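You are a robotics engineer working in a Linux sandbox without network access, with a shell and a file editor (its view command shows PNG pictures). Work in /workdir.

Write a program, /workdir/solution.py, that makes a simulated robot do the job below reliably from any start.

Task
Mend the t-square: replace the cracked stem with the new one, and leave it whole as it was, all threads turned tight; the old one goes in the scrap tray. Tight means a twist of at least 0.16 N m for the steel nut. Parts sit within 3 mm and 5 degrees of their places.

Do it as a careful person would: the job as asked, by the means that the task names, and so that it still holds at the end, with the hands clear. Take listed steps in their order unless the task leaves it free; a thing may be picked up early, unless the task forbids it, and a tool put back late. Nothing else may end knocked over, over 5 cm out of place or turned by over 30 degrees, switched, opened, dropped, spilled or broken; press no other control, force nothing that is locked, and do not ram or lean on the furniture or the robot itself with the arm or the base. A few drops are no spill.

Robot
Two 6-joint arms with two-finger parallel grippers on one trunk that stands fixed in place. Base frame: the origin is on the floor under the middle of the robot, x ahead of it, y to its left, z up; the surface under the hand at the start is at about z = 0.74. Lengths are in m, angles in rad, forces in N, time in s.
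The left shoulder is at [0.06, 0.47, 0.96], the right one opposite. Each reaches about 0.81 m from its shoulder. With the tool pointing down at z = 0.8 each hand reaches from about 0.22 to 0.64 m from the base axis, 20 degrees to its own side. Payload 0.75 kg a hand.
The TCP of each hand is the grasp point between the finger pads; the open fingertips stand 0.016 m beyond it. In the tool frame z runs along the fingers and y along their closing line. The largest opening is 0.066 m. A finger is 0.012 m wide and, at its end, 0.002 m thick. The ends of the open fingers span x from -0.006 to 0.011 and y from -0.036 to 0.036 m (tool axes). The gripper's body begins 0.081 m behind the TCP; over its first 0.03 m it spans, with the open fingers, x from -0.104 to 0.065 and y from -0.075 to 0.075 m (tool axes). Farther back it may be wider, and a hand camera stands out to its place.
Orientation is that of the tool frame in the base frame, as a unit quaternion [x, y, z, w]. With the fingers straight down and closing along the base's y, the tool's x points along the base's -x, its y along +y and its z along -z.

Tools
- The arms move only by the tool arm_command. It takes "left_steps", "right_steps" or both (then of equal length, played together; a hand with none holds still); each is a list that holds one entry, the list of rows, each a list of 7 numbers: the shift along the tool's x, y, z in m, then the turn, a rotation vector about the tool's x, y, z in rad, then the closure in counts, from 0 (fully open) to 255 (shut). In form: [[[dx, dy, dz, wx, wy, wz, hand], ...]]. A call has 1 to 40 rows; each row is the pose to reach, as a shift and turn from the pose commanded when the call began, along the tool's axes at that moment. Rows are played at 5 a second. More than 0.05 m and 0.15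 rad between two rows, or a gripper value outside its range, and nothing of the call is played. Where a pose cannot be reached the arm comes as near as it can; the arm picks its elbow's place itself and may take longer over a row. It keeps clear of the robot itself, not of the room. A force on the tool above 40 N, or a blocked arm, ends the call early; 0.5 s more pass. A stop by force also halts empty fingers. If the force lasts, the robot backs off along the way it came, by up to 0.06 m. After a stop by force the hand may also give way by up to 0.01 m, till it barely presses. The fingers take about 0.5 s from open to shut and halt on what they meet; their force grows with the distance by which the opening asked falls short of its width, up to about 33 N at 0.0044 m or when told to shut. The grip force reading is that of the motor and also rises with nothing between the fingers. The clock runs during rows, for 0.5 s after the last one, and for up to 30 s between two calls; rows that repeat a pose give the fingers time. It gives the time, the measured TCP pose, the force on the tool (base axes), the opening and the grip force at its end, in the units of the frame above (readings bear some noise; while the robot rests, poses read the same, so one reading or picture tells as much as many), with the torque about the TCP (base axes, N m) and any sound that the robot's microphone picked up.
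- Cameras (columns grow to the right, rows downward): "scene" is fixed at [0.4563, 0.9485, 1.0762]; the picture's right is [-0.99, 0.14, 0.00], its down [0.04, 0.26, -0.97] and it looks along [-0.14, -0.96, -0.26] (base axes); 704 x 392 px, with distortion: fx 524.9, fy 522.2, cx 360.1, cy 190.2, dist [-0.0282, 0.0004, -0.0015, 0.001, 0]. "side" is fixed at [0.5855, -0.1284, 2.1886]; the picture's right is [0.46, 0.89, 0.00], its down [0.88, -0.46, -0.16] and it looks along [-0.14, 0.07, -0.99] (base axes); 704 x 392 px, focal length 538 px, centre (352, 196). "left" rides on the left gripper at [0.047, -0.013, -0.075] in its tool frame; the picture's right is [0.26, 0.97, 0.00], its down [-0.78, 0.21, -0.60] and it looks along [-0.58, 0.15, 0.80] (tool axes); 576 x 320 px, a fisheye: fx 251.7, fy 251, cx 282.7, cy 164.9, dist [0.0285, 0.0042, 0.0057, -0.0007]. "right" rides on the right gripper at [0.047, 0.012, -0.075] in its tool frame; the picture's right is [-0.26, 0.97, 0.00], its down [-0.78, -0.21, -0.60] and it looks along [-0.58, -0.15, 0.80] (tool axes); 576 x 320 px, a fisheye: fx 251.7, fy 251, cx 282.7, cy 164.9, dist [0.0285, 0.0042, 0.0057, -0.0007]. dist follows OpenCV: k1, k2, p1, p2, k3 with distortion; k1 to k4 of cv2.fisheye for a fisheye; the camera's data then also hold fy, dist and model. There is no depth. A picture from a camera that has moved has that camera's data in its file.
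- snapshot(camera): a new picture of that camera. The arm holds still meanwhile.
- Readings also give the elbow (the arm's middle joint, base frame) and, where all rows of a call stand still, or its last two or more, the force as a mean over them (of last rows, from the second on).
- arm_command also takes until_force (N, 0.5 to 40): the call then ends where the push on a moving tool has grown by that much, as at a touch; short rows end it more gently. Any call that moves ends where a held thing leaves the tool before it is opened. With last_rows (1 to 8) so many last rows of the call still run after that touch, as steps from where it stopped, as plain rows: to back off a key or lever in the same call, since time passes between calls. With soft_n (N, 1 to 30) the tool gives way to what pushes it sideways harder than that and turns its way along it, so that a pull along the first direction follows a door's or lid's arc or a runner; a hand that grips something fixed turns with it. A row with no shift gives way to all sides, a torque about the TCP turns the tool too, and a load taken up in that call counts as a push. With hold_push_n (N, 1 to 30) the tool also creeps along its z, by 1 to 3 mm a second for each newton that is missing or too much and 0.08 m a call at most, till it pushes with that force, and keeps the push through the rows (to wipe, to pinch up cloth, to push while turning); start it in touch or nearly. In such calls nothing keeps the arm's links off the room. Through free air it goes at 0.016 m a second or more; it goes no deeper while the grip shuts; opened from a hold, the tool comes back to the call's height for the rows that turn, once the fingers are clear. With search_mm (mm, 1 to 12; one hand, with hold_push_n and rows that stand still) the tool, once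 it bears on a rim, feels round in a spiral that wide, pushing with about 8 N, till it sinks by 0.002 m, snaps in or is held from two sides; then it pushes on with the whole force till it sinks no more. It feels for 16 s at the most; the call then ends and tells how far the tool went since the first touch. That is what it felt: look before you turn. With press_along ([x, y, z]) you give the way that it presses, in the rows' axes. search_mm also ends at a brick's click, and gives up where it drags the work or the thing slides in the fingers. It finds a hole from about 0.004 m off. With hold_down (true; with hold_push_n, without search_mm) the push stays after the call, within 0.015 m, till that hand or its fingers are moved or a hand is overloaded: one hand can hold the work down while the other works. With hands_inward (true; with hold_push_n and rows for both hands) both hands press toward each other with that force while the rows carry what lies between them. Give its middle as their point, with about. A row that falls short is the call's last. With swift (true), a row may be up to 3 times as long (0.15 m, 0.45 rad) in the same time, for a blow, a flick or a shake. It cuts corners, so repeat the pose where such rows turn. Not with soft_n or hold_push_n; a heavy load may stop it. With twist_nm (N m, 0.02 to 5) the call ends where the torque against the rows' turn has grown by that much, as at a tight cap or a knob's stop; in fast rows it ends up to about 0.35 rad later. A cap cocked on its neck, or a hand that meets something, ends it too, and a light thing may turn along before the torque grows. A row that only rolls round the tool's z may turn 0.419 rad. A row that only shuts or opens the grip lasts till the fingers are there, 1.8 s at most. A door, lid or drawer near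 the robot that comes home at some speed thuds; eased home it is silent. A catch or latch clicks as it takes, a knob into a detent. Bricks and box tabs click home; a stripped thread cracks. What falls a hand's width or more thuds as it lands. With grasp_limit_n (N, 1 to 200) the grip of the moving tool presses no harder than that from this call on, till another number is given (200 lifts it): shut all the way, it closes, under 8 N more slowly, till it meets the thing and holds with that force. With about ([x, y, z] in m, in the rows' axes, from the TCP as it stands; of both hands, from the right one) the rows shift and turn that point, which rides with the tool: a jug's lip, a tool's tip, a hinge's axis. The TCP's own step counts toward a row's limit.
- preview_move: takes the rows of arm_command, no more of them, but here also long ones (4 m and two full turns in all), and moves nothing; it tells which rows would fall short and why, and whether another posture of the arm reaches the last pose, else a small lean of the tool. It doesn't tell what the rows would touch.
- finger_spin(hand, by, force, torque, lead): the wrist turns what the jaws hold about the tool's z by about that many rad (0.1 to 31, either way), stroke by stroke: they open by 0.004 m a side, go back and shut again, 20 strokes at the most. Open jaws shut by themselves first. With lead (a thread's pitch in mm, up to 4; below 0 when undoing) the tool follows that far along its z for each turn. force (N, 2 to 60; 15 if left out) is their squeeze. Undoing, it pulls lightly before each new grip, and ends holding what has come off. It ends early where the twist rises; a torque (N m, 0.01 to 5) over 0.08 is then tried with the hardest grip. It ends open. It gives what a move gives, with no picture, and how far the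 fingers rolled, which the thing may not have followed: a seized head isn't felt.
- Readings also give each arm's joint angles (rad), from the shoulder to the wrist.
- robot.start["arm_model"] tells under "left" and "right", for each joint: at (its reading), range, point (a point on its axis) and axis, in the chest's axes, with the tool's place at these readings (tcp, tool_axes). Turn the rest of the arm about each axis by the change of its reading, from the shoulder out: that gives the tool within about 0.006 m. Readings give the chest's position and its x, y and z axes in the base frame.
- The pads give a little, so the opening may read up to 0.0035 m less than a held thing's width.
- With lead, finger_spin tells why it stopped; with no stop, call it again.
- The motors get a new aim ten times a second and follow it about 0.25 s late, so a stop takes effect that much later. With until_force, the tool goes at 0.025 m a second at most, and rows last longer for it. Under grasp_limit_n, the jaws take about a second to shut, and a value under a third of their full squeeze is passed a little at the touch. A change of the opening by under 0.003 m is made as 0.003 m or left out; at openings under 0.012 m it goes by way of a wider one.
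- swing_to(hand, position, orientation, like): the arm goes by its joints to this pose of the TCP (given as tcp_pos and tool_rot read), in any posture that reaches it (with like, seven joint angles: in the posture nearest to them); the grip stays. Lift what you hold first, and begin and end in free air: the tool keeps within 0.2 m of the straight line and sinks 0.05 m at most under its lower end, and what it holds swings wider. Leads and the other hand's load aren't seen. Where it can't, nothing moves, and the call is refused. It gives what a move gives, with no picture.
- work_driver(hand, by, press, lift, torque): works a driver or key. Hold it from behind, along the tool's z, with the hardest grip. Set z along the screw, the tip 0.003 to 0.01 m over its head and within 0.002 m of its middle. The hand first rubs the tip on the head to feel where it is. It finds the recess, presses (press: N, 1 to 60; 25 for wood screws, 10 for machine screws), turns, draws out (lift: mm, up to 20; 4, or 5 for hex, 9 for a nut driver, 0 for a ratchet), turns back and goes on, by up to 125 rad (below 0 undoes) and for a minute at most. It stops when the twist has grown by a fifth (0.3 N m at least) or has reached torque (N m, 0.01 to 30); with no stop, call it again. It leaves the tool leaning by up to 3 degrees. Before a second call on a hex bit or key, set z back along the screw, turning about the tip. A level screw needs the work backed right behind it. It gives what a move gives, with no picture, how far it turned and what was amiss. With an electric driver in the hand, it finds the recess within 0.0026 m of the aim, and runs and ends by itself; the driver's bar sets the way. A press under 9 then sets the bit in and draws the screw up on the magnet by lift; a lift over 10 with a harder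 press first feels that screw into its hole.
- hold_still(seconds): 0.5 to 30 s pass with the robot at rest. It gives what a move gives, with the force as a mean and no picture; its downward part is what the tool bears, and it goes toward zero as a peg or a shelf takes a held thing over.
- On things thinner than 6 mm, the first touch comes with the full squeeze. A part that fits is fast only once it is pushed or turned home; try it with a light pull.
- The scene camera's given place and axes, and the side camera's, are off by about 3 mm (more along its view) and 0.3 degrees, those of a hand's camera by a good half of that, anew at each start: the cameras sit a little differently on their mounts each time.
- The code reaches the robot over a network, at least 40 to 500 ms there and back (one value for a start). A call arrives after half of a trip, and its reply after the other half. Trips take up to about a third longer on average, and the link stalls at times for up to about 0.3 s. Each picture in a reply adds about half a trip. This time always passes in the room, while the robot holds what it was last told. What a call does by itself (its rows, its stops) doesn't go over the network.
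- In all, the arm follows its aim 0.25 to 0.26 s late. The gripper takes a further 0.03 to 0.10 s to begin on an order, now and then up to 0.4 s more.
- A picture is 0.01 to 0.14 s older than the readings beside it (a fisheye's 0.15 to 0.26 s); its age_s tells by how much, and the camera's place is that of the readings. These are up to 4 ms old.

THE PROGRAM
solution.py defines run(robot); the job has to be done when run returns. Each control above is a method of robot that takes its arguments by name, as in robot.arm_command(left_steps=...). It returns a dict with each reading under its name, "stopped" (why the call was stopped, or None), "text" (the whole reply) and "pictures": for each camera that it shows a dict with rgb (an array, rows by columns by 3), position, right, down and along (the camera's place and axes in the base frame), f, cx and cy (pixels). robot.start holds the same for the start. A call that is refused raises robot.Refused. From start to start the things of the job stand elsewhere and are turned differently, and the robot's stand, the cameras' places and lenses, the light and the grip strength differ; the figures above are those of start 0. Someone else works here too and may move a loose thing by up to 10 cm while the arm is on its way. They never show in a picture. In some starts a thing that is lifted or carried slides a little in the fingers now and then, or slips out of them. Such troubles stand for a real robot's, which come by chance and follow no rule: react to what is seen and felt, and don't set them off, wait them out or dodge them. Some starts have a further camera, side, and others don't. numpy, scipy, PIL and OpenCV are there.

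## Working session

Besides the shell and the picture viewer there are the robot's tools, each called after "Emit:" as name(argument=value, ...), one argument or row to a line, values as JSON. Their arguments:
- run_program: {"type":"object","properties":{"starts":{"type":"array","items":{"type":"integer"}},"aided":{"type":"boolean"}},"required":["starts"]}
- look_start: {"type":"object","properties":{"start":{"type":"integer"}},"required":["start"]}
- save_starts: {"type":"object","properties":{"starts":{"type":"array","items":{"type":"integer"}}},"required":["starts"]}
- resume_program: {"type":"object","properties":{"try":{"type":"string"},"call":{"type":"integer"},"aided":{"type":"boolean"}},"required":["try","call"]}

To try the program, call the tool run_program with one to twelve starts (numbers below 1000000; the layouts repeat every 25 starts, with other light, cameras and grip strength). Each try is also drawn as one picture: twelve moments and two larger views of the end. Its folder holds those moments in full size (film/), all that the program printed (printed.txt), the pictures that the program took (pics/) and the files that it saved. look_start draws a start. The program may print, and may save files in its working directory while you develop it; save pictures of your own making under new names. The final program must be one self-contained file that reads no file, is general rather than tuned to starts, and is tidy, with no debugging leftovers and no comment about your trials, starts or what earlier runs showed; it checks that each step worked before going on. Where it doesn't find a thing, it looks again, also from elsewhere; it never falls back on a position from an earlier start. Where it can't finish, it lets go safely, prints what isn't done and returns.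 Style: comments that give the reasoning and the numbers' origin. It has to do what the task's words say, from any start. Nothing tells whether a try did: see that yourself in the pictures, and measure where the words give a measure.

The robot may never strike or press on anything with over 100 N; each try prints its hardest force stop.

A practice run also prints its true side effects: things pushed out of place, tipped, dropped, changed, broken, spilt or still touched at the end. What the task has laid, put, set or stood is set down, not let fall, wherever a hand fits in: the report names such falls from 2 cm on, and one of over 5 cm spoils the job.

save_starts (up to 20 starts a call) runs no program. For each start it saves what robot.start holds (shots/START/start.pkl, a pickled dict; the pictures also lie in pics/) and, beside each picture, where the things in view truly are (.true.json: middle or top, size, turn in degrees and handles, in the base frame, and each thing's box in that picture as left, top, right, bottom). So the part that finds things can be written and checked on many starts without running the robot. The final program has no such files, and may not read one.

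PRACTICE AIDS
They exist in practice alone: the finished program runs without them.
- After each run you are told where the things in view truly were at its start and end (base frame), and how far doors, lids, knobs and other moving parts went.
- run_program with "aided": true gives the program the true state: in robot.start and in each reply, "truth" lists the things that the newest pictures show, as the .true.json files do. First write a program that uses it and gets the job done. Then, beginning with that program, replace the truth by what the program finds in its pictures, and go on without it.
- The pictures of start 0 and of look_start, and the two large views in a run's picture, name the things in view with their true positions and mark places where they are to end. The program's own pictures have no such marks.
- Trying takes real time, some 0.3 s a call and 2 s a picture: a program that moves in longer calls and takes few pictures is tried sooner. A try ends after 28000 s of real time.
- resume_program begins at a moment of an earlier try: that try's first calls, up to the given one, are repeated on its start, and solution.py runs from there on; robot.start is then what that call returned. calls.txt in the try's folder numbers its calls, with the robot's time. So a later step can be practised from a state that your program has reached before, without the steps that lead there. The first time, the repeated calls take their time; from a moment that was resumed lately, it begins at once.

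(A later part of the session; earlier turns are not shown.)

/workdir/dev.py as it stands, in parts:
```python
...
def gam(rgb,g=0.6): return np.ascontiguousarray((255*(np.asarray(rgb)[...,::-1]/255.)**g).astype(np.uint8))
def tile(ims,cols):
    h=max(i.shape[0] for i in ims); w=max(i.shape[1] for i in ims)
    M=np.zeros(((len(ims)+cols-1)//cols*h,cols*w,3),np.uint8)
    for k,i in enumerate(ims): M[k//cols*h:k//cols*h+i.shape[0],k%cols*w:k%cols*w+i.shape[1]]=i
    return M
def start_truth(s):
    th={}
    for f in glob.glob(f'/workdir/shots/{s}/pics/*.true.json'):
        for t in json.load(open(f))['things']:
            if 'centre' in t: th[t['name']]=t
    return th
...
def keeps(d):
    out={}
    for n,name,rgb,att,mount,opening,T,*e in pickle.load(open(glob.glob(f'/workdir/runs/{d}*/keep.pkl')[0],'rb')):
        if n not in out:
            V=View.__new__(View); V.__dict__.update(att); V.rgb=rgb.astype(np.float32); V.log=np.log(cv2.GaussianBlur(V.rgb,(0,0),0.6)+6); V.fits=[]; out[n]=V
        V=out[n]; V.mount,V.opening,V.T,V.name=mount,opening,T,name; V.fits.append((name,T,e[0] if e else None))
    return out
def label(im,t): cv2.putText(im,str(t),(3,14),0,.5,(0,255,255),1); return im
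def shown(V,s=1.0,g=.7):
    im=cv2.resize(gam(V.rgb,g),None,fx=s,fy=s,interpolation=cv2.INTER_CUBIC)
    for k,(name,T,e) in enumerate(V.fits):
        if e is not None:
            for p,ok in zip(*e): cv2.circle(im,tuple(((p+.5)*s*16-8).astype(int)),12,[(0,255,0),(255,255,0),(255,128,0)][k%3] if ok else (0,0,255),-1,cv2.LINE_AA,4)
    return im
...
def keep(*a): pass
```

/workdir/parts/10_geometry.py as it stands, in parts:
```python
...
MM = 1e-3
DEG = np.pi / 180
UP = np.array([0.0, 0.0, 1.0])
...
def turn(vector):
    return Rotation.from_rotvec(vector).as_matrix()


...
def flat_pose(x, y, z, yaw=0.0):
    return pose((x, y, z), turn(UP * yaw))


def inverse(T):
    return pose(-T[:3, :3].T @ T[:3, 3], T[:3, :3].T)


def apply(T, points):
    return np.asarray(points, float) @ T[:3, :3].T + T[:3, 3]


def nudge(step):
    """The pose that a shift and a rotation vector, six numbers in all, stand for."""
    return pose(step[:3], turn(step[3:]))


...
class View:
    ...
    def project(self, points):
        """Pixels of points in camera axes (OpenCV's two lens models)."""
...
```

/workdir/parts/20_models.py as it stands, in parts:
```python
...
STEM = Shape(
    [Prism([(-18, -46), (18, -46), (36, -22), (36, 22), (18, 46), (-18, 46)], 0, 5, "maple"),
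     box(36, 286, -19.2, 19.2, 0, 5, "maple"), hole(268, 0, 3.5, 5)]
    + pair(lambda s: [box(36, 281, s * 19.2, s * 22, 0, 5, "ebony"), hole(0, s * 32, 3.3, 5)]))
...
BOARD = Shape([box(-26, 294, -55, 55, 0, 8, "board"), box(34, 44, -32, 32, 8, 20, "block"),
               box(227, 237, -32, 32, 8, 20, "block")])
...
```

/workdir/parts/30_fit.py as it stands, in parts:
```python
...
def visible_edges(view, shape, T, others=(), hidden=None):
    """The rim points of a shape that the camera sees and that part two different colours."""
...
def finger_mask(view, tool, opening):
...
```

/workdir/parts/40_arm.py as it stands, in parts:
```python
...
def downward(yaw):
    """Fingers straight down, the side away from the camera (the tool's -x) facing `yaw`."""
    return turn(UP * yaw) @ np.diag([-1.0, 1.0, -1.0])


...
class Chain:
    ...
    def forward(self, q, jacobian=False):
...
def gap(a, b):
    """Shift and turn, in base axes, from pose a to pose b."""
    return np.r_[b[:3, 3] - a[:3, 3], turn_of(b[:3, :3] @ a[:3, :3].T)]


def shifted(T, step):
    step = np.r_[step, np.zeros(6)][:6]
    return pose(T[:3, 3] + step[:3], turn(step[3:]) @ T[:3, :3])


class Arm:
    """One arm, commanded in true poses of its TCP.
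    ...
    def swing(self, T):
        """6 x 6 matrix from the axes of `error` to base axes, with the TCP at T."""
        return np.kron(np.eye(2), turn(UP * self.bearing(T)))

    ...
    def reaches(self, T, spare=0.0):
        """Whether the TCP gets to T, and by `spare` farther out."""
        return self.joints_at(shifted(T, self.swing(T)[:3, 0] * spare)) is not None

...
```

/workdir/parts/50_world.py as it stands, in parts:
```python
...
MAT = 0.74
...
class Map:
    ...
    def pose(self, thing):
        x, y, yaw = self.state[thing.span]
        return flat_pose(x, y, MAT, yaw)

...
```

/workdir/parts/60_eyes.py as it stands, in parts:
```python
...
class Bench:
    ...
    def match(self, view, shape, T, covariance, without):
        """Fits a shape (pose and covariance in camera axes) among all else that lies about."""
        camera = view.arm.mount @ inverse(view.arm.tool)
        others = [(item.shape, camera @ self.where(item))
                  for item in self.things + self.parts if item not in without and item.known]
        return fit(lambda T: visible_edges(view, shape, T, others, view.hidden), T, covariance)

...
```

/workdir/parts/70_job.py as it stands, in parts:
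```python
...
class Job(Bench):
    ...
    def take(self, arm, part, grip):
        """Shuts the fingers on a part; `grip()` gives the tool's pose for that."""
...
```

```bash
cd /workdir && for s in 0 8 12 13; do echo "== $s"; grep -v '^ \|^Trace\|^<\|^$' runs/015_start$s/notes.txt | tail -9 | cut -c1-170; done; echo; grep -h "tighten\|TEXT" runs/015_start{2,7,11}/notes.txt | cut -c1-230; python3 - <<'E'
from dev import *
ims=[]
for s,ns in ((0,[201]),(8,[283]),(12,[179]),(13,[178])):
    K=keeps(f'015_start{s}/'[:-1]+'/../015_start%d'%s) if False else None
import dev,glob
def kk(s):
    g=glob.glob; glob.glob=lambda p:[f'/workdir/runs/015_start{s}/keep.pkl']; K=keeps('x'); glob.glob=g; return K
for s in (0,8,12,13):
    K=kk(s); n=max(K); ims.append(label(shown(K[n],1.5),f's{s} {n}'))
cv2.imwrite('v/a.png',tile(ims,2))
E
```

```text
== 0
[192] look scrap tray 1.00 67 [-0.03 -0.47 -1.3 ] [ 0.01 -0.11  0.03] err [ 0.96 -1.32  1.37] [-0.2  -1.62  1.28]
[192] see cracked stem 0.89 258 [-0.04  0.05  0.03] [-0.12 -0.   -0.02]
[193] in tray t=302.0 tcp [381.9 316.4 763.7] tilt [7.9 1.7] j6 0.79 w 0.0428 F [0.7, -0.5, 0.8] Mz 0.04 g 33.3  
[193] [('cracked s', [0.464, 0.33, 0.75], 10.0, 0)]
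[196] look scrap tray 0.92 73 [-0.18 -0.01  0.24] [ 0.03 -0.14  0.  ] err [ 0.9  -1.37  1.61] [-0.1  -1.72  1.29]
[196] see cracked stem 0.92 265 [ 0.39 -0.66  0.31] [ 0.03 -0.51  0.08]
[196] checkpoint scrap
[201] look spare stem board 0.00 0 [0. 0. 0.] [0. 0. 0.] err [ 3.12 -0.61  0.9 ] [-5.87 -1.2   2.96]
[201] Traceback (most recent call last):
== 8
[270] look setting jig 0.73 189 [-0.12 -0.18  0.49] [0.08 0.11 0.07] err [ 0.26 -0.71 -0.79] [ 3.28 -1.02 -3.71]
[270] see clamp strip 0.90 113 [-0.96 -0.38  0.13] [-1.09 -0.34  0.11]
[270] checkpoint strip2
[273] look setting jig 0.65 122 [ 0.54 -0.41 -0.99] [-0.04 -0.15  0.21] err [ 0.69 -1.24 -1.78] [ 3.19 -1.14 -3.5 ]
[273] see first nut 0.93 54 [ 0.13 -0.5  -0.18] [ 0.01  0.   -0.  ]
[280] at first nut t=474.8 tcp [ 1.   0.4 19.3] tilt [ 0.4 -0.1] j6 1.18 w 0.0389 F [6.3, -5.7, -2.9] Mz -0.01 g 0.0  
[283] look setting jig 0.74 218 [-0.14  0.05  0.93] [ 0.13  0.29 -0.16] err [ 0.63 -1.1  -0.86] [ 3.45 -0.95 -3.66]
[283] see first nut 0.28 11 [ 0.28  0.54 -0.06] [-0.08  0.02 -0.  ]
[283] Traceback (most recent call last):
== 12
[121] look setting jig 0.79 238 [ 0.15  1.04 -0.2 ] [ 0.09 -0.03 -0.02] err [1.32 0.76 1.43] [-3.96  0.83  4.08]
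[127] look setting jig 0.80 253 [-0.78 -0.36  0.02] [-0.06 -0.05  0.  ] err [1.18 0.79 1.44] [-4.04  0.84  4.08]
[138] look setting jig 0.80 242 [ 0.03  0.26 -0.16] [ 0.01  0.01 -0.04] err [1.21 0.83 1.29] [-4.02  0.83  4.07]
[148] look setting jig 0.81 248 [ 0.  -0.3  0.1] [ 0.04  0.   -0.03] err [1.17 0.8  1.39] [-3.99  0.81  4.07]
[156] look setting jig 0.79 232 [0.06 0.09 0.11] [-0.03  0.    0.  ] err [1.19 0.8  1.5 ] [-4.02  0.84  4.08]
[169] look setting jig 0.80 266 [-0.24  0.12  0.07] [ 0.07 -0.02  0.17] err [1.17 0.85 1.57] [-3.98  0.77  4.09]
[179] look setting jig 0.77 191 [ 0.05  0.61 -0.44] [-0.53  0.03  0.15] err [1.62 1.27 1.13] [-4.33  1.17  4.28]
[179] see second nut 0.40 15 [-0.8  -0.62  0.77] [-0.12  0.24 -0.01]
[179] Traceback (most recent call last):
== 13
[162] see clamp strip 0.90 87 [-0.35 -0.08  0.01] [0.02 0.02 0.06]
[169] at clamp strip t=265.4 tcp [ 0.7 -0.6 18.3] tilt [0.1 0.1] j6 0.77 w 0.0394 F [5.4, -3.7, -0.5] Mz 0.02 g 0.2  
[172] look setting jig 0.87 150 [-0.02  0.14 -0.11] [ 0.1  -0.02 -0.03] err [-0.22  1.15 -0.51] [1.88 0.06 0.93]
[172] see clamp strip 0.95 82 [0.28 0.3  0.24] [ 0.47  0.06 -0.03]
[174] look setting jig 0.62 56 [ 2.53 -0.33  0.3 ] [-0.32  0.14 -0.12] err [ 1.48 -0.47 -0.21] [1.72 0.37 0.69]
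[174] see clamp strip 0.92 81 [-0.04 -0.08 -0.  ] [ 0.32  0.12 -0.1 ]
[175] set down t=278.9 tcp [ 0.3 -0.3 18.3] tilt [ 0.2 -0.5] j6 0.80 w 0.0227 F [-0.6, -0.2, 4.0] Mz -0.02 g 33.4  
[178] look setting jig 0.09 2 [0. 0. 0.] [0. 0. 0.] err [ 1.48 -0.47 -0.21] [1.72 0.37 0.69]
[178] Traceback (most recent call last):

[340] TEXT arm_command stopped in row 17 (left hand): the torque grew by the amount asked; the commanded pose is now the measured one
[345] tighten [0.0, 0.12, 0.26, 0.26, 0.3, 0.33] [('steel nut', [0.439, 0.083, 0.787], -69.0, 0), ('steel nut', [0.433, 0.188, 0.746], -50.0, 0)]
[418] TEXT arm_command stopped in row 17 (left hand): the torque grew by the amount asked; the commanded pose is now the measured one
[421] tighten [0.0, 0.16, 0.28, 0.35] [('steel nut', [0.438, 0.083, 0.787], -69.0, 0), ('steel nut', [0.485, 0.127, 0.787], -62.0, 0)]
[391] TEXT arm_command stopped in row 17 (left hand): the torque grew by the amount asked; the commanded pose is now the measured one
[394] tighten [0.0, 0.11, 0.32, 0.34] [('steel nut', [0.526, 0.229, 0.788], -116.0, 0), ('steel nut', [0.55, 0.366, 0.75], -100.0, 0)]
[403] TEXT arm_command stops so far: 1, the hardest at 40 N
[403] TEXT arm_command stopped in row 2 (left hand): the force on the tool passed its limit at 40 N (the readings are from after the stop); the commanded pose is now the measured one
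[404] TEXT arm_command stops so far: 1, the hardest at 40 N
[405] TEXT arm_command stops so far: 1, the hardest at 40 N
[406] TEXT arm_command stops so far: 1, the hardest at 40 N
[407] TEXT arm_command stops so far: 1, the hardest at 40 N
[408] TEXT arm_command stops so far: 2, the hardest at 40 N
[408] TEXT arm_command stopped in row 1 (left hand): the force on the tool passed its limit at 40 N (the readings are from after the stop); the commanded pose is now the measured one
[409] TEXT arm_command stops so far: 2, the hardest at 40 N
[410] TEXT arm_command stops so far: 2, the hardest at 40 N
[411] TEXT arm_command stops so far: 2, the hardest at 40 N
[412] TEXT arm_command stops so far: 2, the hardest at 40 N
[414] TEXT arm_command stops so far: 2, the hardest at 40 N
[415] TEXT arm_command stops so far: 2, the hardest at 40 N
[416] TEXT arm_command stops so far: 2, the hardest at 40 N
[417] TEXT arm_command stops so far: 3, the hardest at 41 N
[417] TEXT arm_command stopped in row 2 (left hand): the force on the tool passed its limit at 41 N (the readings are from after the stop); the commanded pose is now the measured one
[418] TEXT arm_command stops so far: 3, the hardest at 41 N
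[419] TEXT arm_command stops so far: 3, the hardest at 41 N
[420] TEXT arm_command stops so far: 3, the hardest at 41 N
[421] TEXT arm_command stops so far: 4, the hardest at 41 N
[421] TEXT arm_command stopped in row 2 (left hand): the force on the tool passed its limit at 41 N (the readings are from after the stop); the commanded pose is now the measured one
[422] TEXT arm_command stops so far: 4, the hardest at 41 N
[423] TEXT arm_command stops so far: 4, the hardest at 41 N
[424] TEXT arm_command stops so far: 4, the hardest at 41 N
[425] TEXT arm_command stops so far: 4, the hardest at 41 N
[426] TEXT arm_command stops so far: 4, the hardest at 41 N
[351] TEXT arm_command stopped in row 15 (left hand): the torque grew by the amount asked; the commanded pose is now the measured one
[356] tighten [0.0, 0.1, 0.23, 0.26, 0.26, 0.32] [('steel nut', [0.49, 0.143, 0.788], -91.0, 0), ('steel nut', [0.449, 0.216, 0.746], -102.0, 0)]
[456] TEXT arm_command stopped in row 21 (left hand): the torque grew by the amount asked; the commanded pose is now the measured one
[469] tighten [0.0, 0.15, 0.13, 0.11, 0.12, 0.14, 0.11, 0.15, 0.14, 0.13, 0.16, 0.14, 0.21, 0.15] [('steel nut', [0.489, 0.142, 0.787], -91.0, 0), ('steel nut', [0.553, 0.149, 0.787], -176.0, 0)]
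[478] TEXT arm_command stopped in row 2 (left hand): the torque grew by the amount asked; the commanded pose is now the measured one
[488] tighten [0.0, 0.24, 0.29, 0.22, 0.23, 0.18, 0.1, 0.13, 0.21, 0.34, 0.35] [('steel nut', [0.49, 0.142, 0.787], -91.0, 0), ('steel nut', [0.553, 0.149, 0.787], -177.0, 0)]
```

View /workdir/v/a.png

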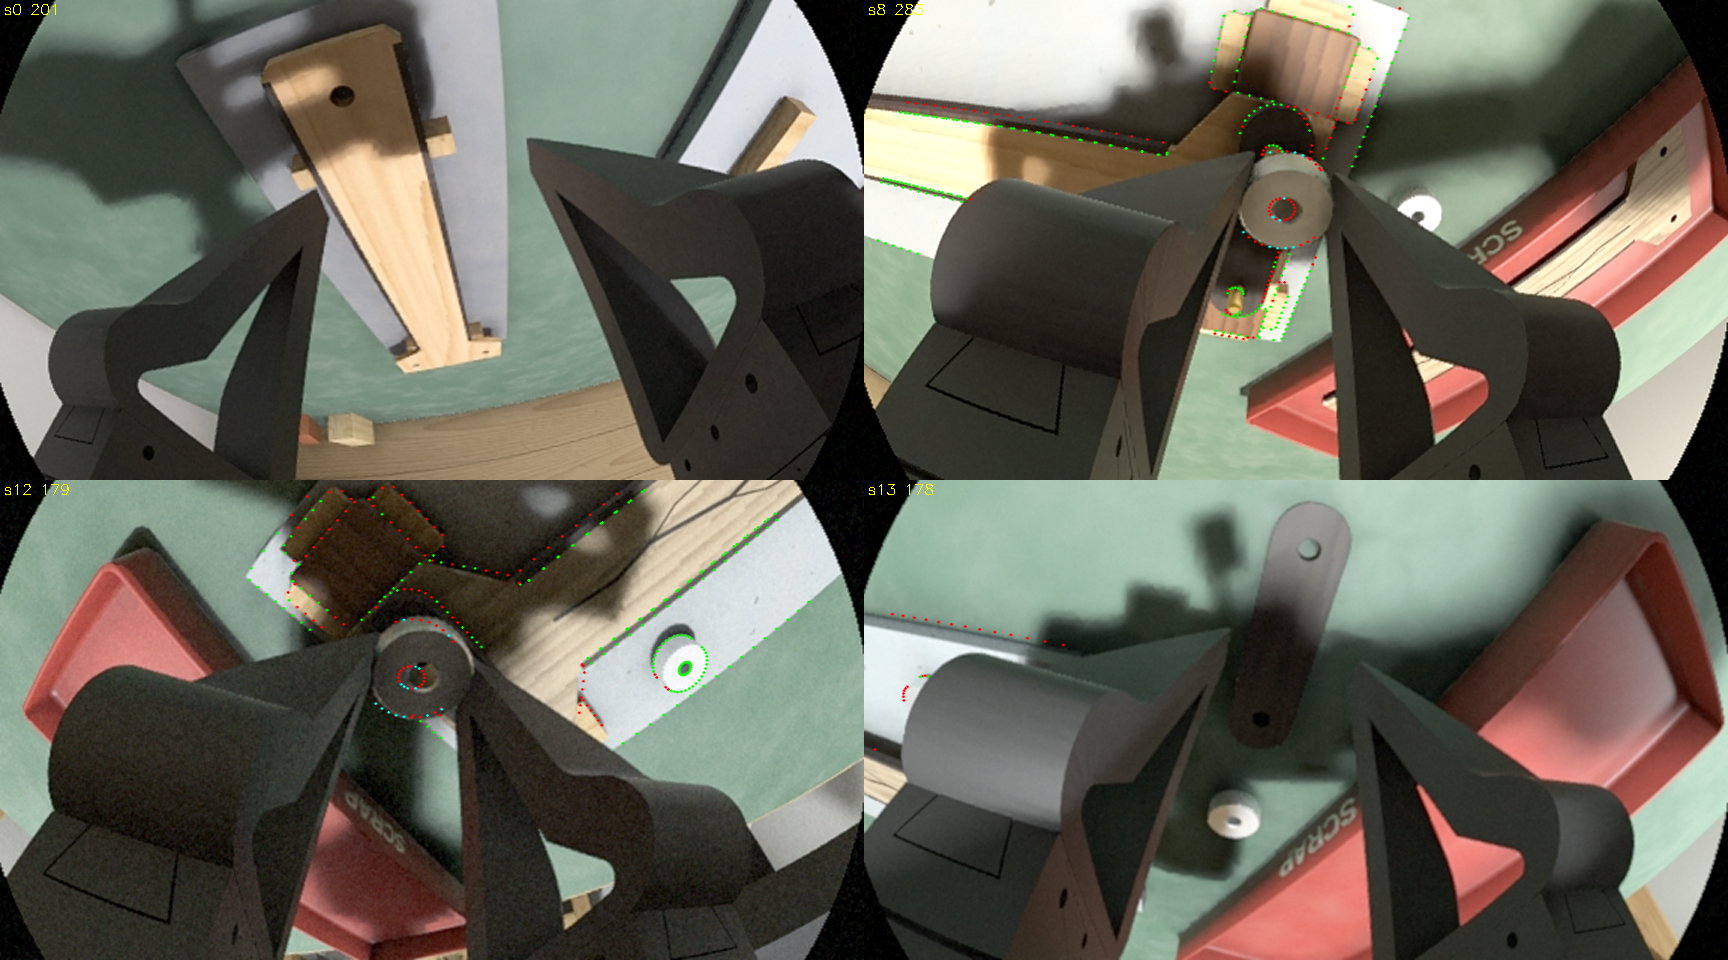

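```bash
cd /workdir && sed -i "s#glob.glob(f'/workdir/runs/{d}\*/keep.pkl')\[0\]#sorted(glob.glob(f'/workdir/runs/{d}*/keep.pkl'))[0]#" dev.py && python3 - <<'E'
from dev import *
L=pickle.load(open('runs/015_start11/log.pkl','rb'))
for n,a,k,r in L:
    if 454<=n<=488:
        nut=[(t['centre'][2],t['yaw'],t['tilt']) for t in r.get('truth',[]) if t['name']=='steel nut']
        print(n,a[:4],'j6',r.get('left_joint angles',[0])[-1],'Mz',r.get('left_ft_torque',[0])[-1],'w',r.get('left_gripper_width'),'F',r.get('left_force'),'z',r.get('left_tcp_pos',[0])[-1],nut[-1:])
K=keeps('015_start0'); V=K[201]; hid=finger_mask(V,V.mount,V.opening); T=V.fits[0][1]
e=visible_edges(V,BOARD,T,[(STEM,T@pose(UP*.02))],hid); print(len(e.points), T)
im=cv2.resize(gam(V.rgb),None,fx=2,fy=2)
for p in V.project(apply(T,BOARD.points)): cv2.circle(im,tuple((p*2).astype(int)),1,(0,0,255),-1)
for p in e.pixels: cv2.circle(im,tuple((p*2).astype(int)),2,(0,255,0),-1)
cv2.imwrite('v/a.png',im)
E
head -3 runs/015_start0/notes.txt; grep -h "look spare" runs/015_start*/notes.txt | cut -c1-150
```

```text
454 arm_ j6 2.894 Mz -0.01 w 0.0355 F [1.8, -1.1, 2.0] z 0.7982 [(0.788, 83.0, 0)]
455 arm_ j6 2.89 Mz 0.03 w 0.0216 F [-6.1, 5.2, 1.3] z 0.798 [(0.788, 82.0, 0)]
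456 arm_ j6 -1.105 Mz -0.07 w 0.0216 F [-1.8, 0.9, 1.9] z 0.7974 [(0.787, -144.0, 0)]
457 arm_ j6 -1.117 Mz 0.15 w 0.0216 F [-0.2, -1.1, -0.1] z 0.7974 [(0.787, -144.0, 0)]
458 arm_ j6 -1.166 Mz 0.13 w 0.0216 F [7.0, -4.7, 5.8] z 0.7973 [(0.787, -147.0, 0)]
459 arm_ j6 -1.215 Mz 0.11 w 0.0216 F [0.3, -0.7, 2.0] z 0.7974 [(0.787, -150.0, 0)]
460 arm_ j6 -1.262 Mz 0.12 w 0.0216 F [0.2, -1.5, 1.7] z 0.7974 [(0.787, -153.0, 0)]
461 arm_ j6 -1.316 Mz 0.14 w 0.0216 F [-0.2, -1.7, 0.6] z 0.7974 [(0.787, -156.0, 0)]
462 arm_ j6 -1.365 Mz 0.11 w 0.0216 F [7.4, -4.0, 5.4] z 0.7972 [(0.787, -158.0, 0)]
463 arm_ j6 -1.412 Mz 0.15 w 0.0216 F [-5.7, 4.2, -2.0] z 0.7981 [(0.788, -160.0, 0)]
464 arm_ j6 -1.461 Mz 0.14 w 0.0214 F [-1.7, 1.7, -1.1] z 0.7981 [(0.788, -163.0, 0)]
465 arm_ j6 -1.51 Mz 0.13 w 0.0214 F [1.4, -0.1, -0.6] z 0.798 [(0.788, -165.0, 0)]
466 arm_ j6 -1.566 Mz 0.16 w 0.0214 F [1.0, -1.0, -0.6] z 0.7979 [(0.788, -169.0, 0)]
467 arm_ j6 -1.614 Mz 0.14 w 0.0214 F [7.9, -5.8, 4.3] z 0.7972 [(0.787, -171.0, 0)]
468 arm_ j6 -1.66 Mz 0.21 w 0.0214 F [-6.3, 4.5, -2.0] z 0.7976 [(0.788, -173.0, 0)]
469 arm_ j6 -1.716 Mz 0.15 w 0.0214 F [6.4, -3.8, 3.4] z 0.7972 [(0.787, -176.0, 0)]
470 arm_ j6 -1.716 Mz 0.01 w 0.0355 F [0.5, -0.1, 0.9] z 0.7974 [(0.787, -176.0, 0)]
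471 arm_ j6 2.875 Mz 0.01 w 0.0355 F [-1.1, 1.0, 1.1] z 0.8003 [(0.787, -176.0, 0)]
472 snap j6 0 Mz 0 w None F None z 0 [(0.787, -176.0, 0)]
473 arm_ j6 2.894 Mz 0.0 w 0.0355 F [2.9, -1.9, 0.6] z 0.8004 [(0.787, -176.0, 0)]
474 arm_ j6 2.883 Mz -0.06 w 0.0355 F [4.9, -2.4, -0.3] z 0.799 [(0.787, -176.0, 0)]
475 arm_ j6 2.882 Mz 0.0 w 0.0355 F [-0.8, 0.5, 0.5] z 0.7989 [(0.787, -176.0, 0)]
476 arm_ j6 2.878 Mz 0.01 w 0.0355 F [1.6, -1.1, 0.3] z 0.7988 [(0.787, -176.0, 0)]
477 arm_ j6 2.878 Mz 0.01 w 0.0218 F [6.5, -3.4, 3.9] z 0.7979 [(0.787, -176.0, 0)]
478 arm_ j6 2.854 Mz -0.11 w 0.0218 F [6.7, -4.3, 4.9] z 0.7979 [(0.787, -176.0, 0)]
479 arm_ j6 2.85 Mz 0.24 w 0.0218 F [-2.5, 1.1, 2.6] z 0.798 [(0.787, -176.0, 0)]
480 arm_ j6 2.812 Mz 0.29 w 0.0221 F [6.2, -5.9, 4.4] z 0.7979 [(0.787, -177.0, 0)]
481 arm_ j6 2.752 Mz 0.22 w 0.0221 F [-6.5, 4.0, -0.1] z 0.7983 [(0.788, -177.0, 0)]
482 arm_ j6 2.704 Mz 0.23 w 0.0221 F [2.1, -1.2, -0.7] z 0.7983 [(0.788, -177.0, 0)]
483 arm_ j6 2.648 Mz 0.18 w 0.0218 F [0.8, -0.4, -0.3] z 0.7982 [(0.788, -177.0, 0)]
484 arm_ j6 2.59 Mz 0.1 w 0.0216 F [2.1, -2.2, -1.1] z 0.7982 [(0.787, -177.0, 0)]
485 arm_ j6 2.543 Mz 0.13 w 0.0216 F [0.8, -1.4, -0.1] z 0.7981 [(0.787, -177.0, 0)]
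486 arm_ j6 2.496 Mz 0.21 w 0.0216 F [1.1, -1.6, 0.1] z 0.7981 [(0.787, -177.0, 0)]
487 arm_ j6 2.459 Mz 0.34 w 0.0214 F [3.9, -4.1, 1.5] z 0.7981 [(0.787, -177.0, 0)]
488 arm_ j6 2.419 Mz 0.35 w 0.0216 F [4.6, -4.2, 2.1] z 0.7981 [(0.787, -177.0, 0)]
89 [[-0.23 -0.97  0.1   0.05]
 [-0.52  0.21  0.83  0.07]
 [-0.82  0.14 -0.55  0.34]
 [ 0.    0.    0.    1.  ]]
[8] mount 0.9011857707509882 [ 47.19  12.35 -75.96]
[8] look spare stem board 0.76 304 [-4.72  0.48  0.9 ] [5.31 2.77 3.23] err [ 3.12 -0.61  0.9 ] [-5.87 -1.2   2.96]
[16] mount 0.9770114942528736 [ 45.83 -12.39 -73.69]
[8] look spare stem board 0.76 304 [-4.72  0.48  0.9 ] [5.31 2.77 3.23] err [ 3.12 -0.61  0.9 ] [-5.87 -1.2   2.96]
[201] look spare stem board 0.00 0 [0. 0. 0.] [0. 0. 0.] err [ 3.12 -0.61  0.9 ] [-5.87 -1.2   2.96]
[8] look spare stem board 0.75 326 [-1.42 -1.21 -1.17] [-0.6   0.43  0.77] err [ 1.15  0.53 -1.17] [ 0.45 -0.58  0.75]
[200] look spare stem board 0.64 58 [1.19 1.23 2.69] [ 0.15 -0.16 -0.25] err [-0.4  -0.03  1.52] [ 0.36 -0.38  0.46]
[8] look spare stem board 0.73 317 [-1.97  3.03 -3.  ] [ 1.47 -0.46 -1.66] err [ 0.48 -2.41 -3.  ] [-1.2   0.96 -1.64]
[211] look spare stem board 0.63 58 [-1.33 -1.16  3.32] [-0.15 -0.22  0.2 ] err [ 2.02 -1.98  0.32] [-0.98  1.1  -1.39]
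[8] look spare stem board 0.80 301 [-3.88  1.14 -0.94] [2.68 2.48 8.18] err [ 2.39 -1.41 -0.94] [-3.63  0.33  7.49]
[8] look spare stem board 0.81 352 [-0.4  -0.9   0.47] [-0.89 -0.84  0.04] err [0.51 0.3  0.47] [1.2  0.22 0.07]
[8] look spare stem board 0.80 347 [-1.73  2.58 -1.29] [ 1.87 -0.28  1.2 ] err [ 0.14 -1.73 -1.29] [-1.31  1.37  1.01]
[205] look spare stem board 0.55 50 [-2.33  0.84  2.64] [ 0.17  0.3  -0.09] err [ 1.1  -3.92  1.36] [-1.63  1.27  0.89]
[8] look spare stem board 0.82 351 [ 1.07 -5.17 -0.93] [-1.81  2.28  0.81] err [ 1.16  3.03 -0.93] [ 0.24 -2.9   0.93]
[215] look spare stem board 0.54 49 [ 6.92 -3.45 -2.07] [-0.06 -0.01  0.39] err [-1.86  9.36 -3.  ] [ 0.3  -2.93  1.44]
[8] look spare stem board 0.82 360 [ 1.65 -1.58  1.09] [-2.53 -1.11  3.85] err [0.48 1.92 1.09] [ 2.54 -1.09  3.59]
[202] look spare stem board 0.57 46 [ 3.15  8.51 -0.56] [-0.02 -0.37 -0.99] err [-7.33  0.41  0.54] [ 2.84 -0.92  2.31]
[8] look spare stem board 0.78 328 [-1.74 -0.74  0.64] [0.42 0.72 3.88] err [1.6  0.45 0.64] [-0.71 -0.43  3.59]
[8] look spare stem board 0.78 324 [-6.31  1.59 -1.16] [3.47 1.37 2.48] err [ 3.63 -2.21 -1.16] [-3.73  0.19  2.23]
[216] look spare stem board 0.47 44 [  4.4  -11.4   -0.35] [0.   0.02 1.18] err [ 4.93  8.42 -1.51] [-3.75  0.13  3.78]
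[8] look spare stem board 0.75 322 [-2.   -1.84 -1.16] [-0.3   1.08  0.49] err [ 1.74  0.31 -1.16] [-0.3  -1.08  0.52]
[208] look spare stem board 0.71 64 [ 4.18 -1.59  2.13] [-0.11 -0.6   0.54] err [-0.62  4.06  0.96] [ 0.15 -0.66  1.09]
```

View /workdir/v/a.png

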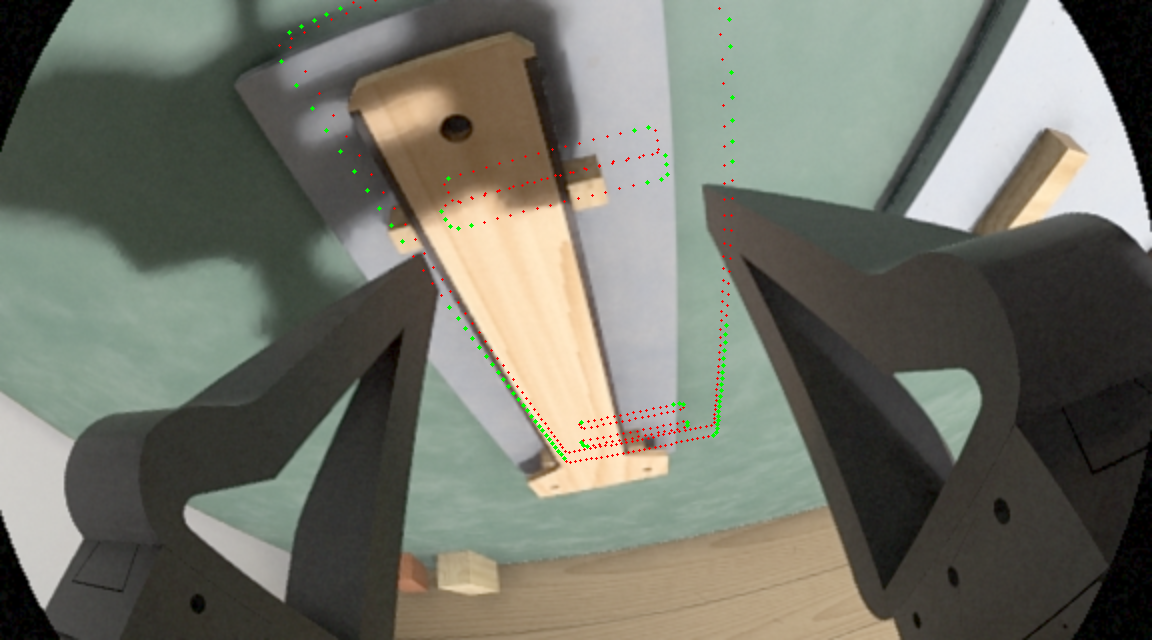

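```bash
cd /workdir && cat > errmodel.py <<'E'
from dev import *
from scipy.optimize import least_squares
import re
class R: pass
def data(run,s,side):
    r=R(); r.start=pickle.load(open(f'shots/{s}/start.pkl','rb')); arm=Arm(r,side)
    L=pickle.load(open(f'runs/{run}/log.pkl','rb')); K=pickle.load(open(f'runs/{run}/keep.pkl','rb'))
    qs={}; cam={}
    for n,a,k,rep in L:
        if a=='snapshot': qs[n]=(arm.q.copy(),arm.read.copy(),arm.opening); cam[n]=k['camera']
        else: arm.take(rep)
    out=[]
    for n,name,rgb,att,mount,opening,T,e in K:
        if cam[n]==side and name in('setting jig','scrap tray','spare stem board') and e is not None and e[1].mean()>.55 and e[1].sum()>45:
            out.append((n,name,*qs[n],inverse(T)@mount))
    return arm,out
def study(run,s,side='left',verbose=False):
    arm,D=data(run,s,side); D=[d for d in D if d[1]=='setting jig']
    # thin out repeats of the same posture
    keep=[]
    for d in D:
        if all(np.abs(d[2]-k[2]).max()>.05 for k in keep): keep.append(d)
    D=keep; th=start_truth(s)['clamp strip']; J0=np.array([*th['centre'][:2],th['yaw']*DEG])
    ch=arm.chain
    def tool(model,p,q,read):
        base=ch.forward(q); base[:3,3]=read[:3,3]
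        if model=='swing': return shifted(base,arm.swing(base)@p[:6])
        if model=='joint': return shifted(base,gap(ch.forward(q),ch.forward(q+p[:6])))
        if model=='joint+z': return shifted(shifted(base,gap(ch.forward(q),ch.forward(q+p[:6]))),np.r_[0,0,p[6]])
        if model=='joint+tool': return shifted(base,gap(ch.forward(q),ch.forward(q+p[:6])))@nudge(p[6:12])
        if model=='swing+tool': return shifted(base,arm.swing(base)@p[:6])@nudge(p[6:12])
    res={}
    for model,n in (('swing',6),('joint',6),('joint+tool',12),('swing+tool',12)):
        def f(x,raw=False):
            J=flat_pose(x[0],x[1],MAT,x[2]); r=[]
            for d in D:
                t=tool(model,x[3:],d[2],d[3]); g=gap(t,J@d[5]); g=np.r_[arm.swing(t).T@g]; r.append(np.r_[g[:3]*1e3,g[3:]/DEG*2])
            if raw: return np.array(r)
            return np.r_[np.ravel(r),(x[:2]-J0[:2])*1e3*2,(x[2]-J0[2])/DEG*3,x[3:]*5]
        x=least_squares(f,np.r_[J0,np.zeros(n)],loss='soft_l1').x; r=f(x,True); r[:,3:]/=2
        print(s,len(D),f'{model:11}',np.sqrt((r**2).mean(0)),'|',x[3:9]/(DEG if 'joint' in model else np.r_[[MM]*3,[DEG]*3]),np.r_[x[9:12]*1e3,x[12:]/DEG] if n>6 else '')
if __name__=='__main__':
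  for s in (2,3,5,7,8,10,11): study(f'015_start{s}',s)
E
time python3 errmodel.py
```

```text
2 19 swing       [0.91 0.82 0.54 0.31 0.13 0.41] | [-0.59 -4.55  2.14 -2.3  -1.8   2.56] 
2 19 joint       [1.22 0.73 0.52 0.31 0.17 0.1 ] | [-0.4  -1.27  2.    2.46 -2.42  1.19] 
2 19 joint+tool  [1.   0.54 0.6  0.3  0.18 0.1 ] | [-0.43 -1.4   1.89  2.46 -2.17  0.6 ] [ 0.62  0.07  1.74  0.   -0.05 -0.6 ]
2 19 swing+tool  [0.66 0.61 0.54 0.26 0.17 0.41] | [-0.65 -4.32 12.12 -2.32 -1.79  0.51] [ 0.87  0.16  9.99 -0.07 -0.06 -2.01]
3 14 swing       [0.59 0.48 0.8  0.21 0.14 0.15] | [-0.29  1.99 -0.11  0.82  0.67  0.05] 
3 14 joint       [0.57 0.38 0.81 0.22 0.14 0.14] | [ 0.11  0.3  -0.55 -1.03  0.88  0.71] 
3 14 joint+tool  [0.46 0.36 0.78 0.22 0.13 0.14] | [ 0.11  0.44 -0.51 -1.03  0.7   0.35] [ 0.31 -0.09 -1.29  0.01  0.04 -0.35]
3 14 swing+tool  [0.43 0.49 0.79 0.21 0.13 0.15] | [-0.23  1.99  0.26  0.83  0.66 -0.7 ] [ 0.41 -0.11  0.37  0.01  0.03 -0.69]
5 15 swing       [1.04 0.87 0.84 0.28 0.19 0.41] | [ 0.7  -2.3  -1.34  3.58  0.14 -3.51] 
5 15 joint       [0.68 0.52 0.29 0.31 0.2  0.55] | [ 1.63  0.24 -0.29 -4.    0.08 -0.55] 
5 15 joint+tool  [0.5  0.34 0.29 0.13 0.14 0.55] | [ 1.63  0.26 -0.37 -4.01  0.19 -0.29] [ 0.57 -0.23  0.22 -0.3  -0.1   0.29]
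5 15 swing+tool  [0.96 0.49 0.83 0.2  0.15 0.41] | [ 0.56 -2.15  5.75  3.56  0.17 -3.51] [ 0.71 -0.48  7.09 -0.24 -0.04  0.1 ]
7 20 swing       [0.54 0.99 1.07 0.35 0.39 0.42] | [-0.63 -1.56  1.97 -3.35 -0.96 -0.98] 
7 20 joint       [0.55 0.71 0.83 0.26 0.3  0.27] | [-1.19 -0.26  0.06  3.55 -0.73 -3.2 ] 
7 20 joint+tool  [0.57 0.73 0.8  0.2  0.3  0.26] | [-1.12 -0.67  0.25  3.45 -0.53 -1.57] [-0.02 -0.21  2.99 -0.19 -0.16  1.58]
7 20 swing+tool  [0.57 0.96 1.07 0.25 0.25 0.42] | [-0.56 -1.63  1.25 -3.25 -1.09  3.09] [-0.17 -0.14 -0.72 -0.14 -0.25  4.08]
8 17 swing       [0.81 0.41 0.66 0.35 0.18 0.4 ] | [ 0.9  -2.83 -0.8   3.04 -0.93 -3.59] 
8 17 joint       [0.59 0.43 0.55 0.23 0.18 0.13] | [ 1.44 -0.36  0.78 -3.27 -1.35 -1.05] 
8 17 joint+tool  [0.6  0.37 0.44 0.21 0.19 0.13] | [ 1.44 -0.06  0.83 -3.25 -1.7  -0.49] [ 0.16  0.08 -3.08 -0.09  0.01  0.49]
8 17 swing+tool  [0.78 0.4  0.66 0.31 0.18 0.39] | [ 0.88 -2.79 -0.73  3.02 -0.83 -1.1 ] [ 0.12 -0.19  0.06 -0.04  0.01  2.5 ]
10 13 swing       [0.75 1.24 0.65 0.19 0.2  0.21] | [ 3.45 -6.34 -0.09  0.48 -2.42 -1.44] 
10 13 joint       [1.06 1.09 0.69 0.19 0.24 0.11] | [ 0.84 -0.8   1.54 -0.49 -3.02 -0.45] 
10 13 joint+tool  [1.06 1.12 0.68 0.15 0.24 0.11] | [ 0.85 -0.75  1.55 -0.49 -3.07 -0.2 ] [ 0.09 -0.33 -0.51 -0.13  0.03  0.2 ]
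10 13 swing+tool  [0.66 1.25 0.65 0.13 0.2  0.2 ] | [ 3.32 -6.3   4.45  0.48 -2.4  -1.33] [ 0.35  0.03  4.54 -0.14  0.05  0.12]
11 24 swing       [1.04 0.58 0.77 0.25 0.34 0.41] | [-1.18  1.66  0.23 -0.47  0.32 -0.08] 
11 24 joint       [1.03 0.59 0.75 0.25 0.34 0.41] | [-0.34 -0.08  0.11  0.51  0.27 -0.49] 
11 24 joint+tool  [0.88 0.62 0.75 0.17 0.31 0.41] | [-0.3  -0.13  0.21  0.44  0.23 -0.22] [ 0.52  0.04  0.   -0.13 -0.22  0.23]
11 24 swing+tool  [0.85 0.65 0.78 0.16 0.32 0.41] | [-1.4   1.59  4.06 -0.4   0.33 -0.44] [ 0.56  0.06  3.82 -0.14 -0.23 -0.36]
real	0m17.606s
user	0m17.654s
sys	0m0.116s
```

```bash
cd /workdir && python3 - <<'E'
import re,glob,numpy as np
for s in (0,2,3,5,7,8,10,11,12,13):
    big=[];att={};cur=0;seq=[]
    for l in open(f'runs/015_start{s}/notes.txt'):
        m=re.match(r'\[(\d+)\] see (.*?) ([\d.]+) (\d+) \[(.*?)\] \[(.*?)\]',l)
        if m:
            d=np.array(m[5].split(),float);a=np.array(m[6].split(),float)
            if np.abs(d).max()>1.8 or np.abs(a).max()>1.8 or float(m[3])<.6: big.append(f'{m[1]} {m[2]} {m[3]} {d.round(1)} {a.round(1)}')
        m=re.match(r'\[(\d+)\]    over studs \[(.*?)\]',l)
        if m: d=np.array(m[2].split(),float); seq.append('(%.1f %.1f|%.0f)'%tuple(d))
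        if 'checkpoint' in l and seq: att[l.split()[-1]]=' '.join(seq[1:-1]); seq=[]
    print('==',s); print('\n'.join('   '+b for b in big)); print('\n'.join(f'  {k}: {v}' for k,v in att.items()))
E
```

```text
== 0


== 2
   211 new stem 0.71 [-0.7  0.2  2.6] [-0.1  0.7  0.1]
   213 new stem 0.66 [ 0.8  0.4 -2.8] [ 0.9 -0.7 -0.1]
   215 new stem 0.84 [-1.9 -4.9 -0.9] [-0.9  0.5  0.1]
  stem: (-0.4 -0.7|3) (-1.0 0.2|-0) (-1.4 -0.3|-5)
  strip2: (0.2 0.1|5) (1.0 0.0|-0) (-1.6 0.5|-6)
  on0: (1.3 0.1|4) (0.1 -0.2|-1) (-0.6 -0.2|-3)
  on1: (-0.1 0.3|5) (0.7 -0.1|-2) (0.2 -0.1|-4)
== 3
   96 first nut 0.80 [-0.2  0.  -2.4] [-0.5  2.   0. ]
   186 clamp strip 0.95 [-0.1 -0.2 -2.4] [-1.3  0.  -0. ]
   220 new stem 0.75 [-0.8  0.3  6.4] [-0.3  1.5 -0.2]
   224 new stem 0.80 [ 1.8 12.9  0.8] [ 1.6 -1.7 -2.2]
   256 clamp strip 0.61 [3.2 1.8 0. ] [ 0.  -0.  -0.2]
   270 clamp strip 0.11 [4.8 3.1 0.1] [-0.   0.  -4.2]
  stem: (1.1 0.5|5) (-1.0 -0.7|-2)
== 5
   197 cracked stem 0.51 [-0.6 -0.9  0. ] [-0.  -0.   1.1]
   212 new stem 0.84 [-3.   5.5  2.8] [-0.3 -1.7  0.1]
   261 clamp strip 0.44 [ 4.2  0.4 -0. ] [-0.   0.  -2.3]
  stem: (0.6 0.1|6) (1.0 1.4|1) (2.1 1.4|0) (1.9 0.8|9) (0.3 -0.7|4) (0.4 1.0|-0) (1.5 0.4|-2) (-0.0 -0.5|-4)
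== 7
   170 second nut 0.77 [ 0.6  3.1 -0. ] [-0.  0.  0.]
   211 cracked stem 0.53 [ 0.1 -0.3  0. ] [ 0. -0.  1.]
   222 new stem 0.76 [-0.9  1.7  3.2] [-0.7  0.8 -0.4]
   226 new stem 0.79 [ 5.9  1.1 -7.2] [ 1.4  0.3 -0.1]
   284 clamp strip 0.86 [-0.8 -3.   0. ] [ 0.  -0.   0.1]
   292 clamp strip 0.92 [2.4 0.7 1.8] [-0.9 -0.4 -0.9]
   399 second nut 0.55 [-0.1 -0.2  0. ] [-0. -0.  0.]
   413 second nut 0.57 [ 2.8  1.2 -0. ] [0. 0. 0.]
   427 second nut 0.23 [-2.1  1.9  0. ] [-0. -0. -0.]
  stem: (-1.3 -0.4|3) (-0.3 -0.2|-0) (1.0 2.6|1) (1.7 3.1|10) (0.4 0.6|4) (-0.6 0.8|2) (-0.9 1.3|0) (-0.5 1.2|9) (1.0 0.8|3) (-0.4 -0.5|-0) (-0.6 -0.4|-3)
  strip2: (-0.7 1.0|5) (-1.2 0.7|0) (-0.2 0.3|-0) (-0.2 0.7|7) (0.1 -0.1|2) (0.1 -0.9|-1) (0.3 -0.5|-4)
  on0: (-0.3 1.0|6) (0.4 0.4|-4)
== 8
   213 new stem 0.71 [-2.   0.6  6.3] [-0.6  1.4  0.1]
   215 new stem 0.73 [ 0.   0.3 -1.9] [ 0.7 -0.4 -0.1]
   217 new stem 0.82 [-0.6  6.2  0.1] [-0.3 -1.3 -0.9]
   283 first nut 0.28 [ 0.3  0.5 -0.1] [-0.1  0.  -0. ]
  stem: (-0.5 -0.5|4) (-3.6 -1.3|-5)
  strip2: (-0.2 0.9|3) (-0.7 0.1|-1) (-0.9 0.3|-5)
== 10
   195 cracked stem 0.68 [3.  1.6 0.4] [-0.  -0.6 -0.3]
   210 new stem 0.70 [-0.2 -1.   4.7] [-0.5  1.1  0.4]
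   212 new stem 0.65 [-0.3  0.1 -2.6] [ 0.1 -0.7 -0. ]
   214 new stem 0.83 [-1.   0.3  2.8] [-0.2 -0.4  0.2]
   252 clamp strip 0.51 [-0.4  1.1  0.1] [ 0.  -0.   0.4]
   266 clamp strip 0.59 [4.  6.9 0.1] [ 0.  -0.  -1.3]
   280 clamp strip 0.34 [8.3 2.6 0. ] [0.  0.  2.3]
  stem: (-0.3 -0.3|5) (-0.5 -0.1|-1) (1.4 1.2|-1) (-0.4 -0.7|-2)
== 11
   221 new stem 0.80 [ 1.8  2.2 -1.8] [-0.2 -0.2 -0.7]
   225 new stem 0.84 [ 2.6 -5.5 -2.4] [-1.2 -0.3  0.5]
   284 first nut 1.00 [ 2.   1.5 -0.1] [ 0.  0. -0.]
  stem: (0.1 -0.3|4) (0.1 -0.2|-1) (-1.2 -0.7|-4)
  strip2: (0.1 -0.7|4) (0.9 1.3|-0) (-0.9 -0.9|-3)
  on0: (1.4 1.5|5) (-0.1 -0.9|-2)
  on1: (-1.4 -0.4|3) (-0.0 -0.1|-0) (0.3 1.4|1) (0.3 1.6|12) (-0.2 -0.0|3) (0.9 1.3|0) (0.0 -1.3|-4)
== 12
   101 first nut 0.88 [-0.2  0.   0.3] [-0.9  1.9  0. ]
   179 second nut 0.40 [-0.8 -0.6  0.8] [-0.1  0.2 -0. ]

== 13
```

```bash
cd /workdir && python3 - <<'E'
from dev import *
class R: pass
ims=[]
for s in (0,4,9,17,22,31):
    st=pickle.load(open(f'shots/{s}/start.pkl','rb'))
    ims+=[label(gam(st['pictures'][c]['rgb'],.8),f'{s} {c}') for c in ('left','right')]
cv2.imwrite('v/a.png',tile(ims,4))
r=R(); r.start=pickle.load(open('shots/0/start.pkl','rb')); a=Arm(r,'left'); print(a.chain.shoulder,a.chain.points[0],a.chain.low,a.chain.high)
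for z in (.77,.805,.83,.9,1.0,1.05,1.1,1.15):
  for lean in (0,-20):
    ok=[d for d in np.arange(.1,.8,.004) if a.reaches(pose((.06+d*.8,.47-d*.6,z),turn(UP*-.64)@turn((0,-lean*DEG,0))@downward(0)))]
    print(z,lean,round(min(ok),3),round(max(ok),3),end=' | ')
  print()
for s in range(25):
    th=start_truth(s); c=th['clamp strip']; J=flat_pose(*c['centre'][:2],0,c['yaw']*DEG); d=[np.linalg.norm(apply(J,[0,y,0])[:2]-[.06,.47]) for y in(-.032,.032)]
    st=pickle.load(open(f'shots/{s}/start.pkl','rb'))
    print(s,c['centre'][:2],c['yaw'],np.round(d,3)*1e3,'L',np.round(st['left_tcp_pos'],2),'R',np.round(st['right_tcp_pos'],2),st['chest position'])
E
```

```text
[0.06 0.47 0.96] [0.06 0.47 0.91] [-3.05 -1.82  0.03 -3.05 -1.83 -3.05] [3.05 1.22 3.11 3.05 2.2  3.05]
0.77 0 0.1 0.592 | 0.77 -20 0.1 0.524 | 
0.805 0 0.1 0.596 | 0.805 -20 0.1 0.528 | 
0.83 0 0.1 0.596 | 0.83 -20 0.1 0.528 | 
0.9 0 0.1 0.588 | 0.9 -20 0.1 0.52 | 
1.0 0 0.1 0.556 | 1.0 -20 0.1 0.484 | 
1.05 0 0.1 0.532 | 1.05 -20 0.1 0.448 | 
1.1 0 0.1 0.5 | 1.1 -20 0.1 0.388 | 
1.15 0 0.1 0.456 | Traceback (most recent call last):
  File "<stdin>", line 12, in <module>
ValueError: min() iterable argument is empty
```

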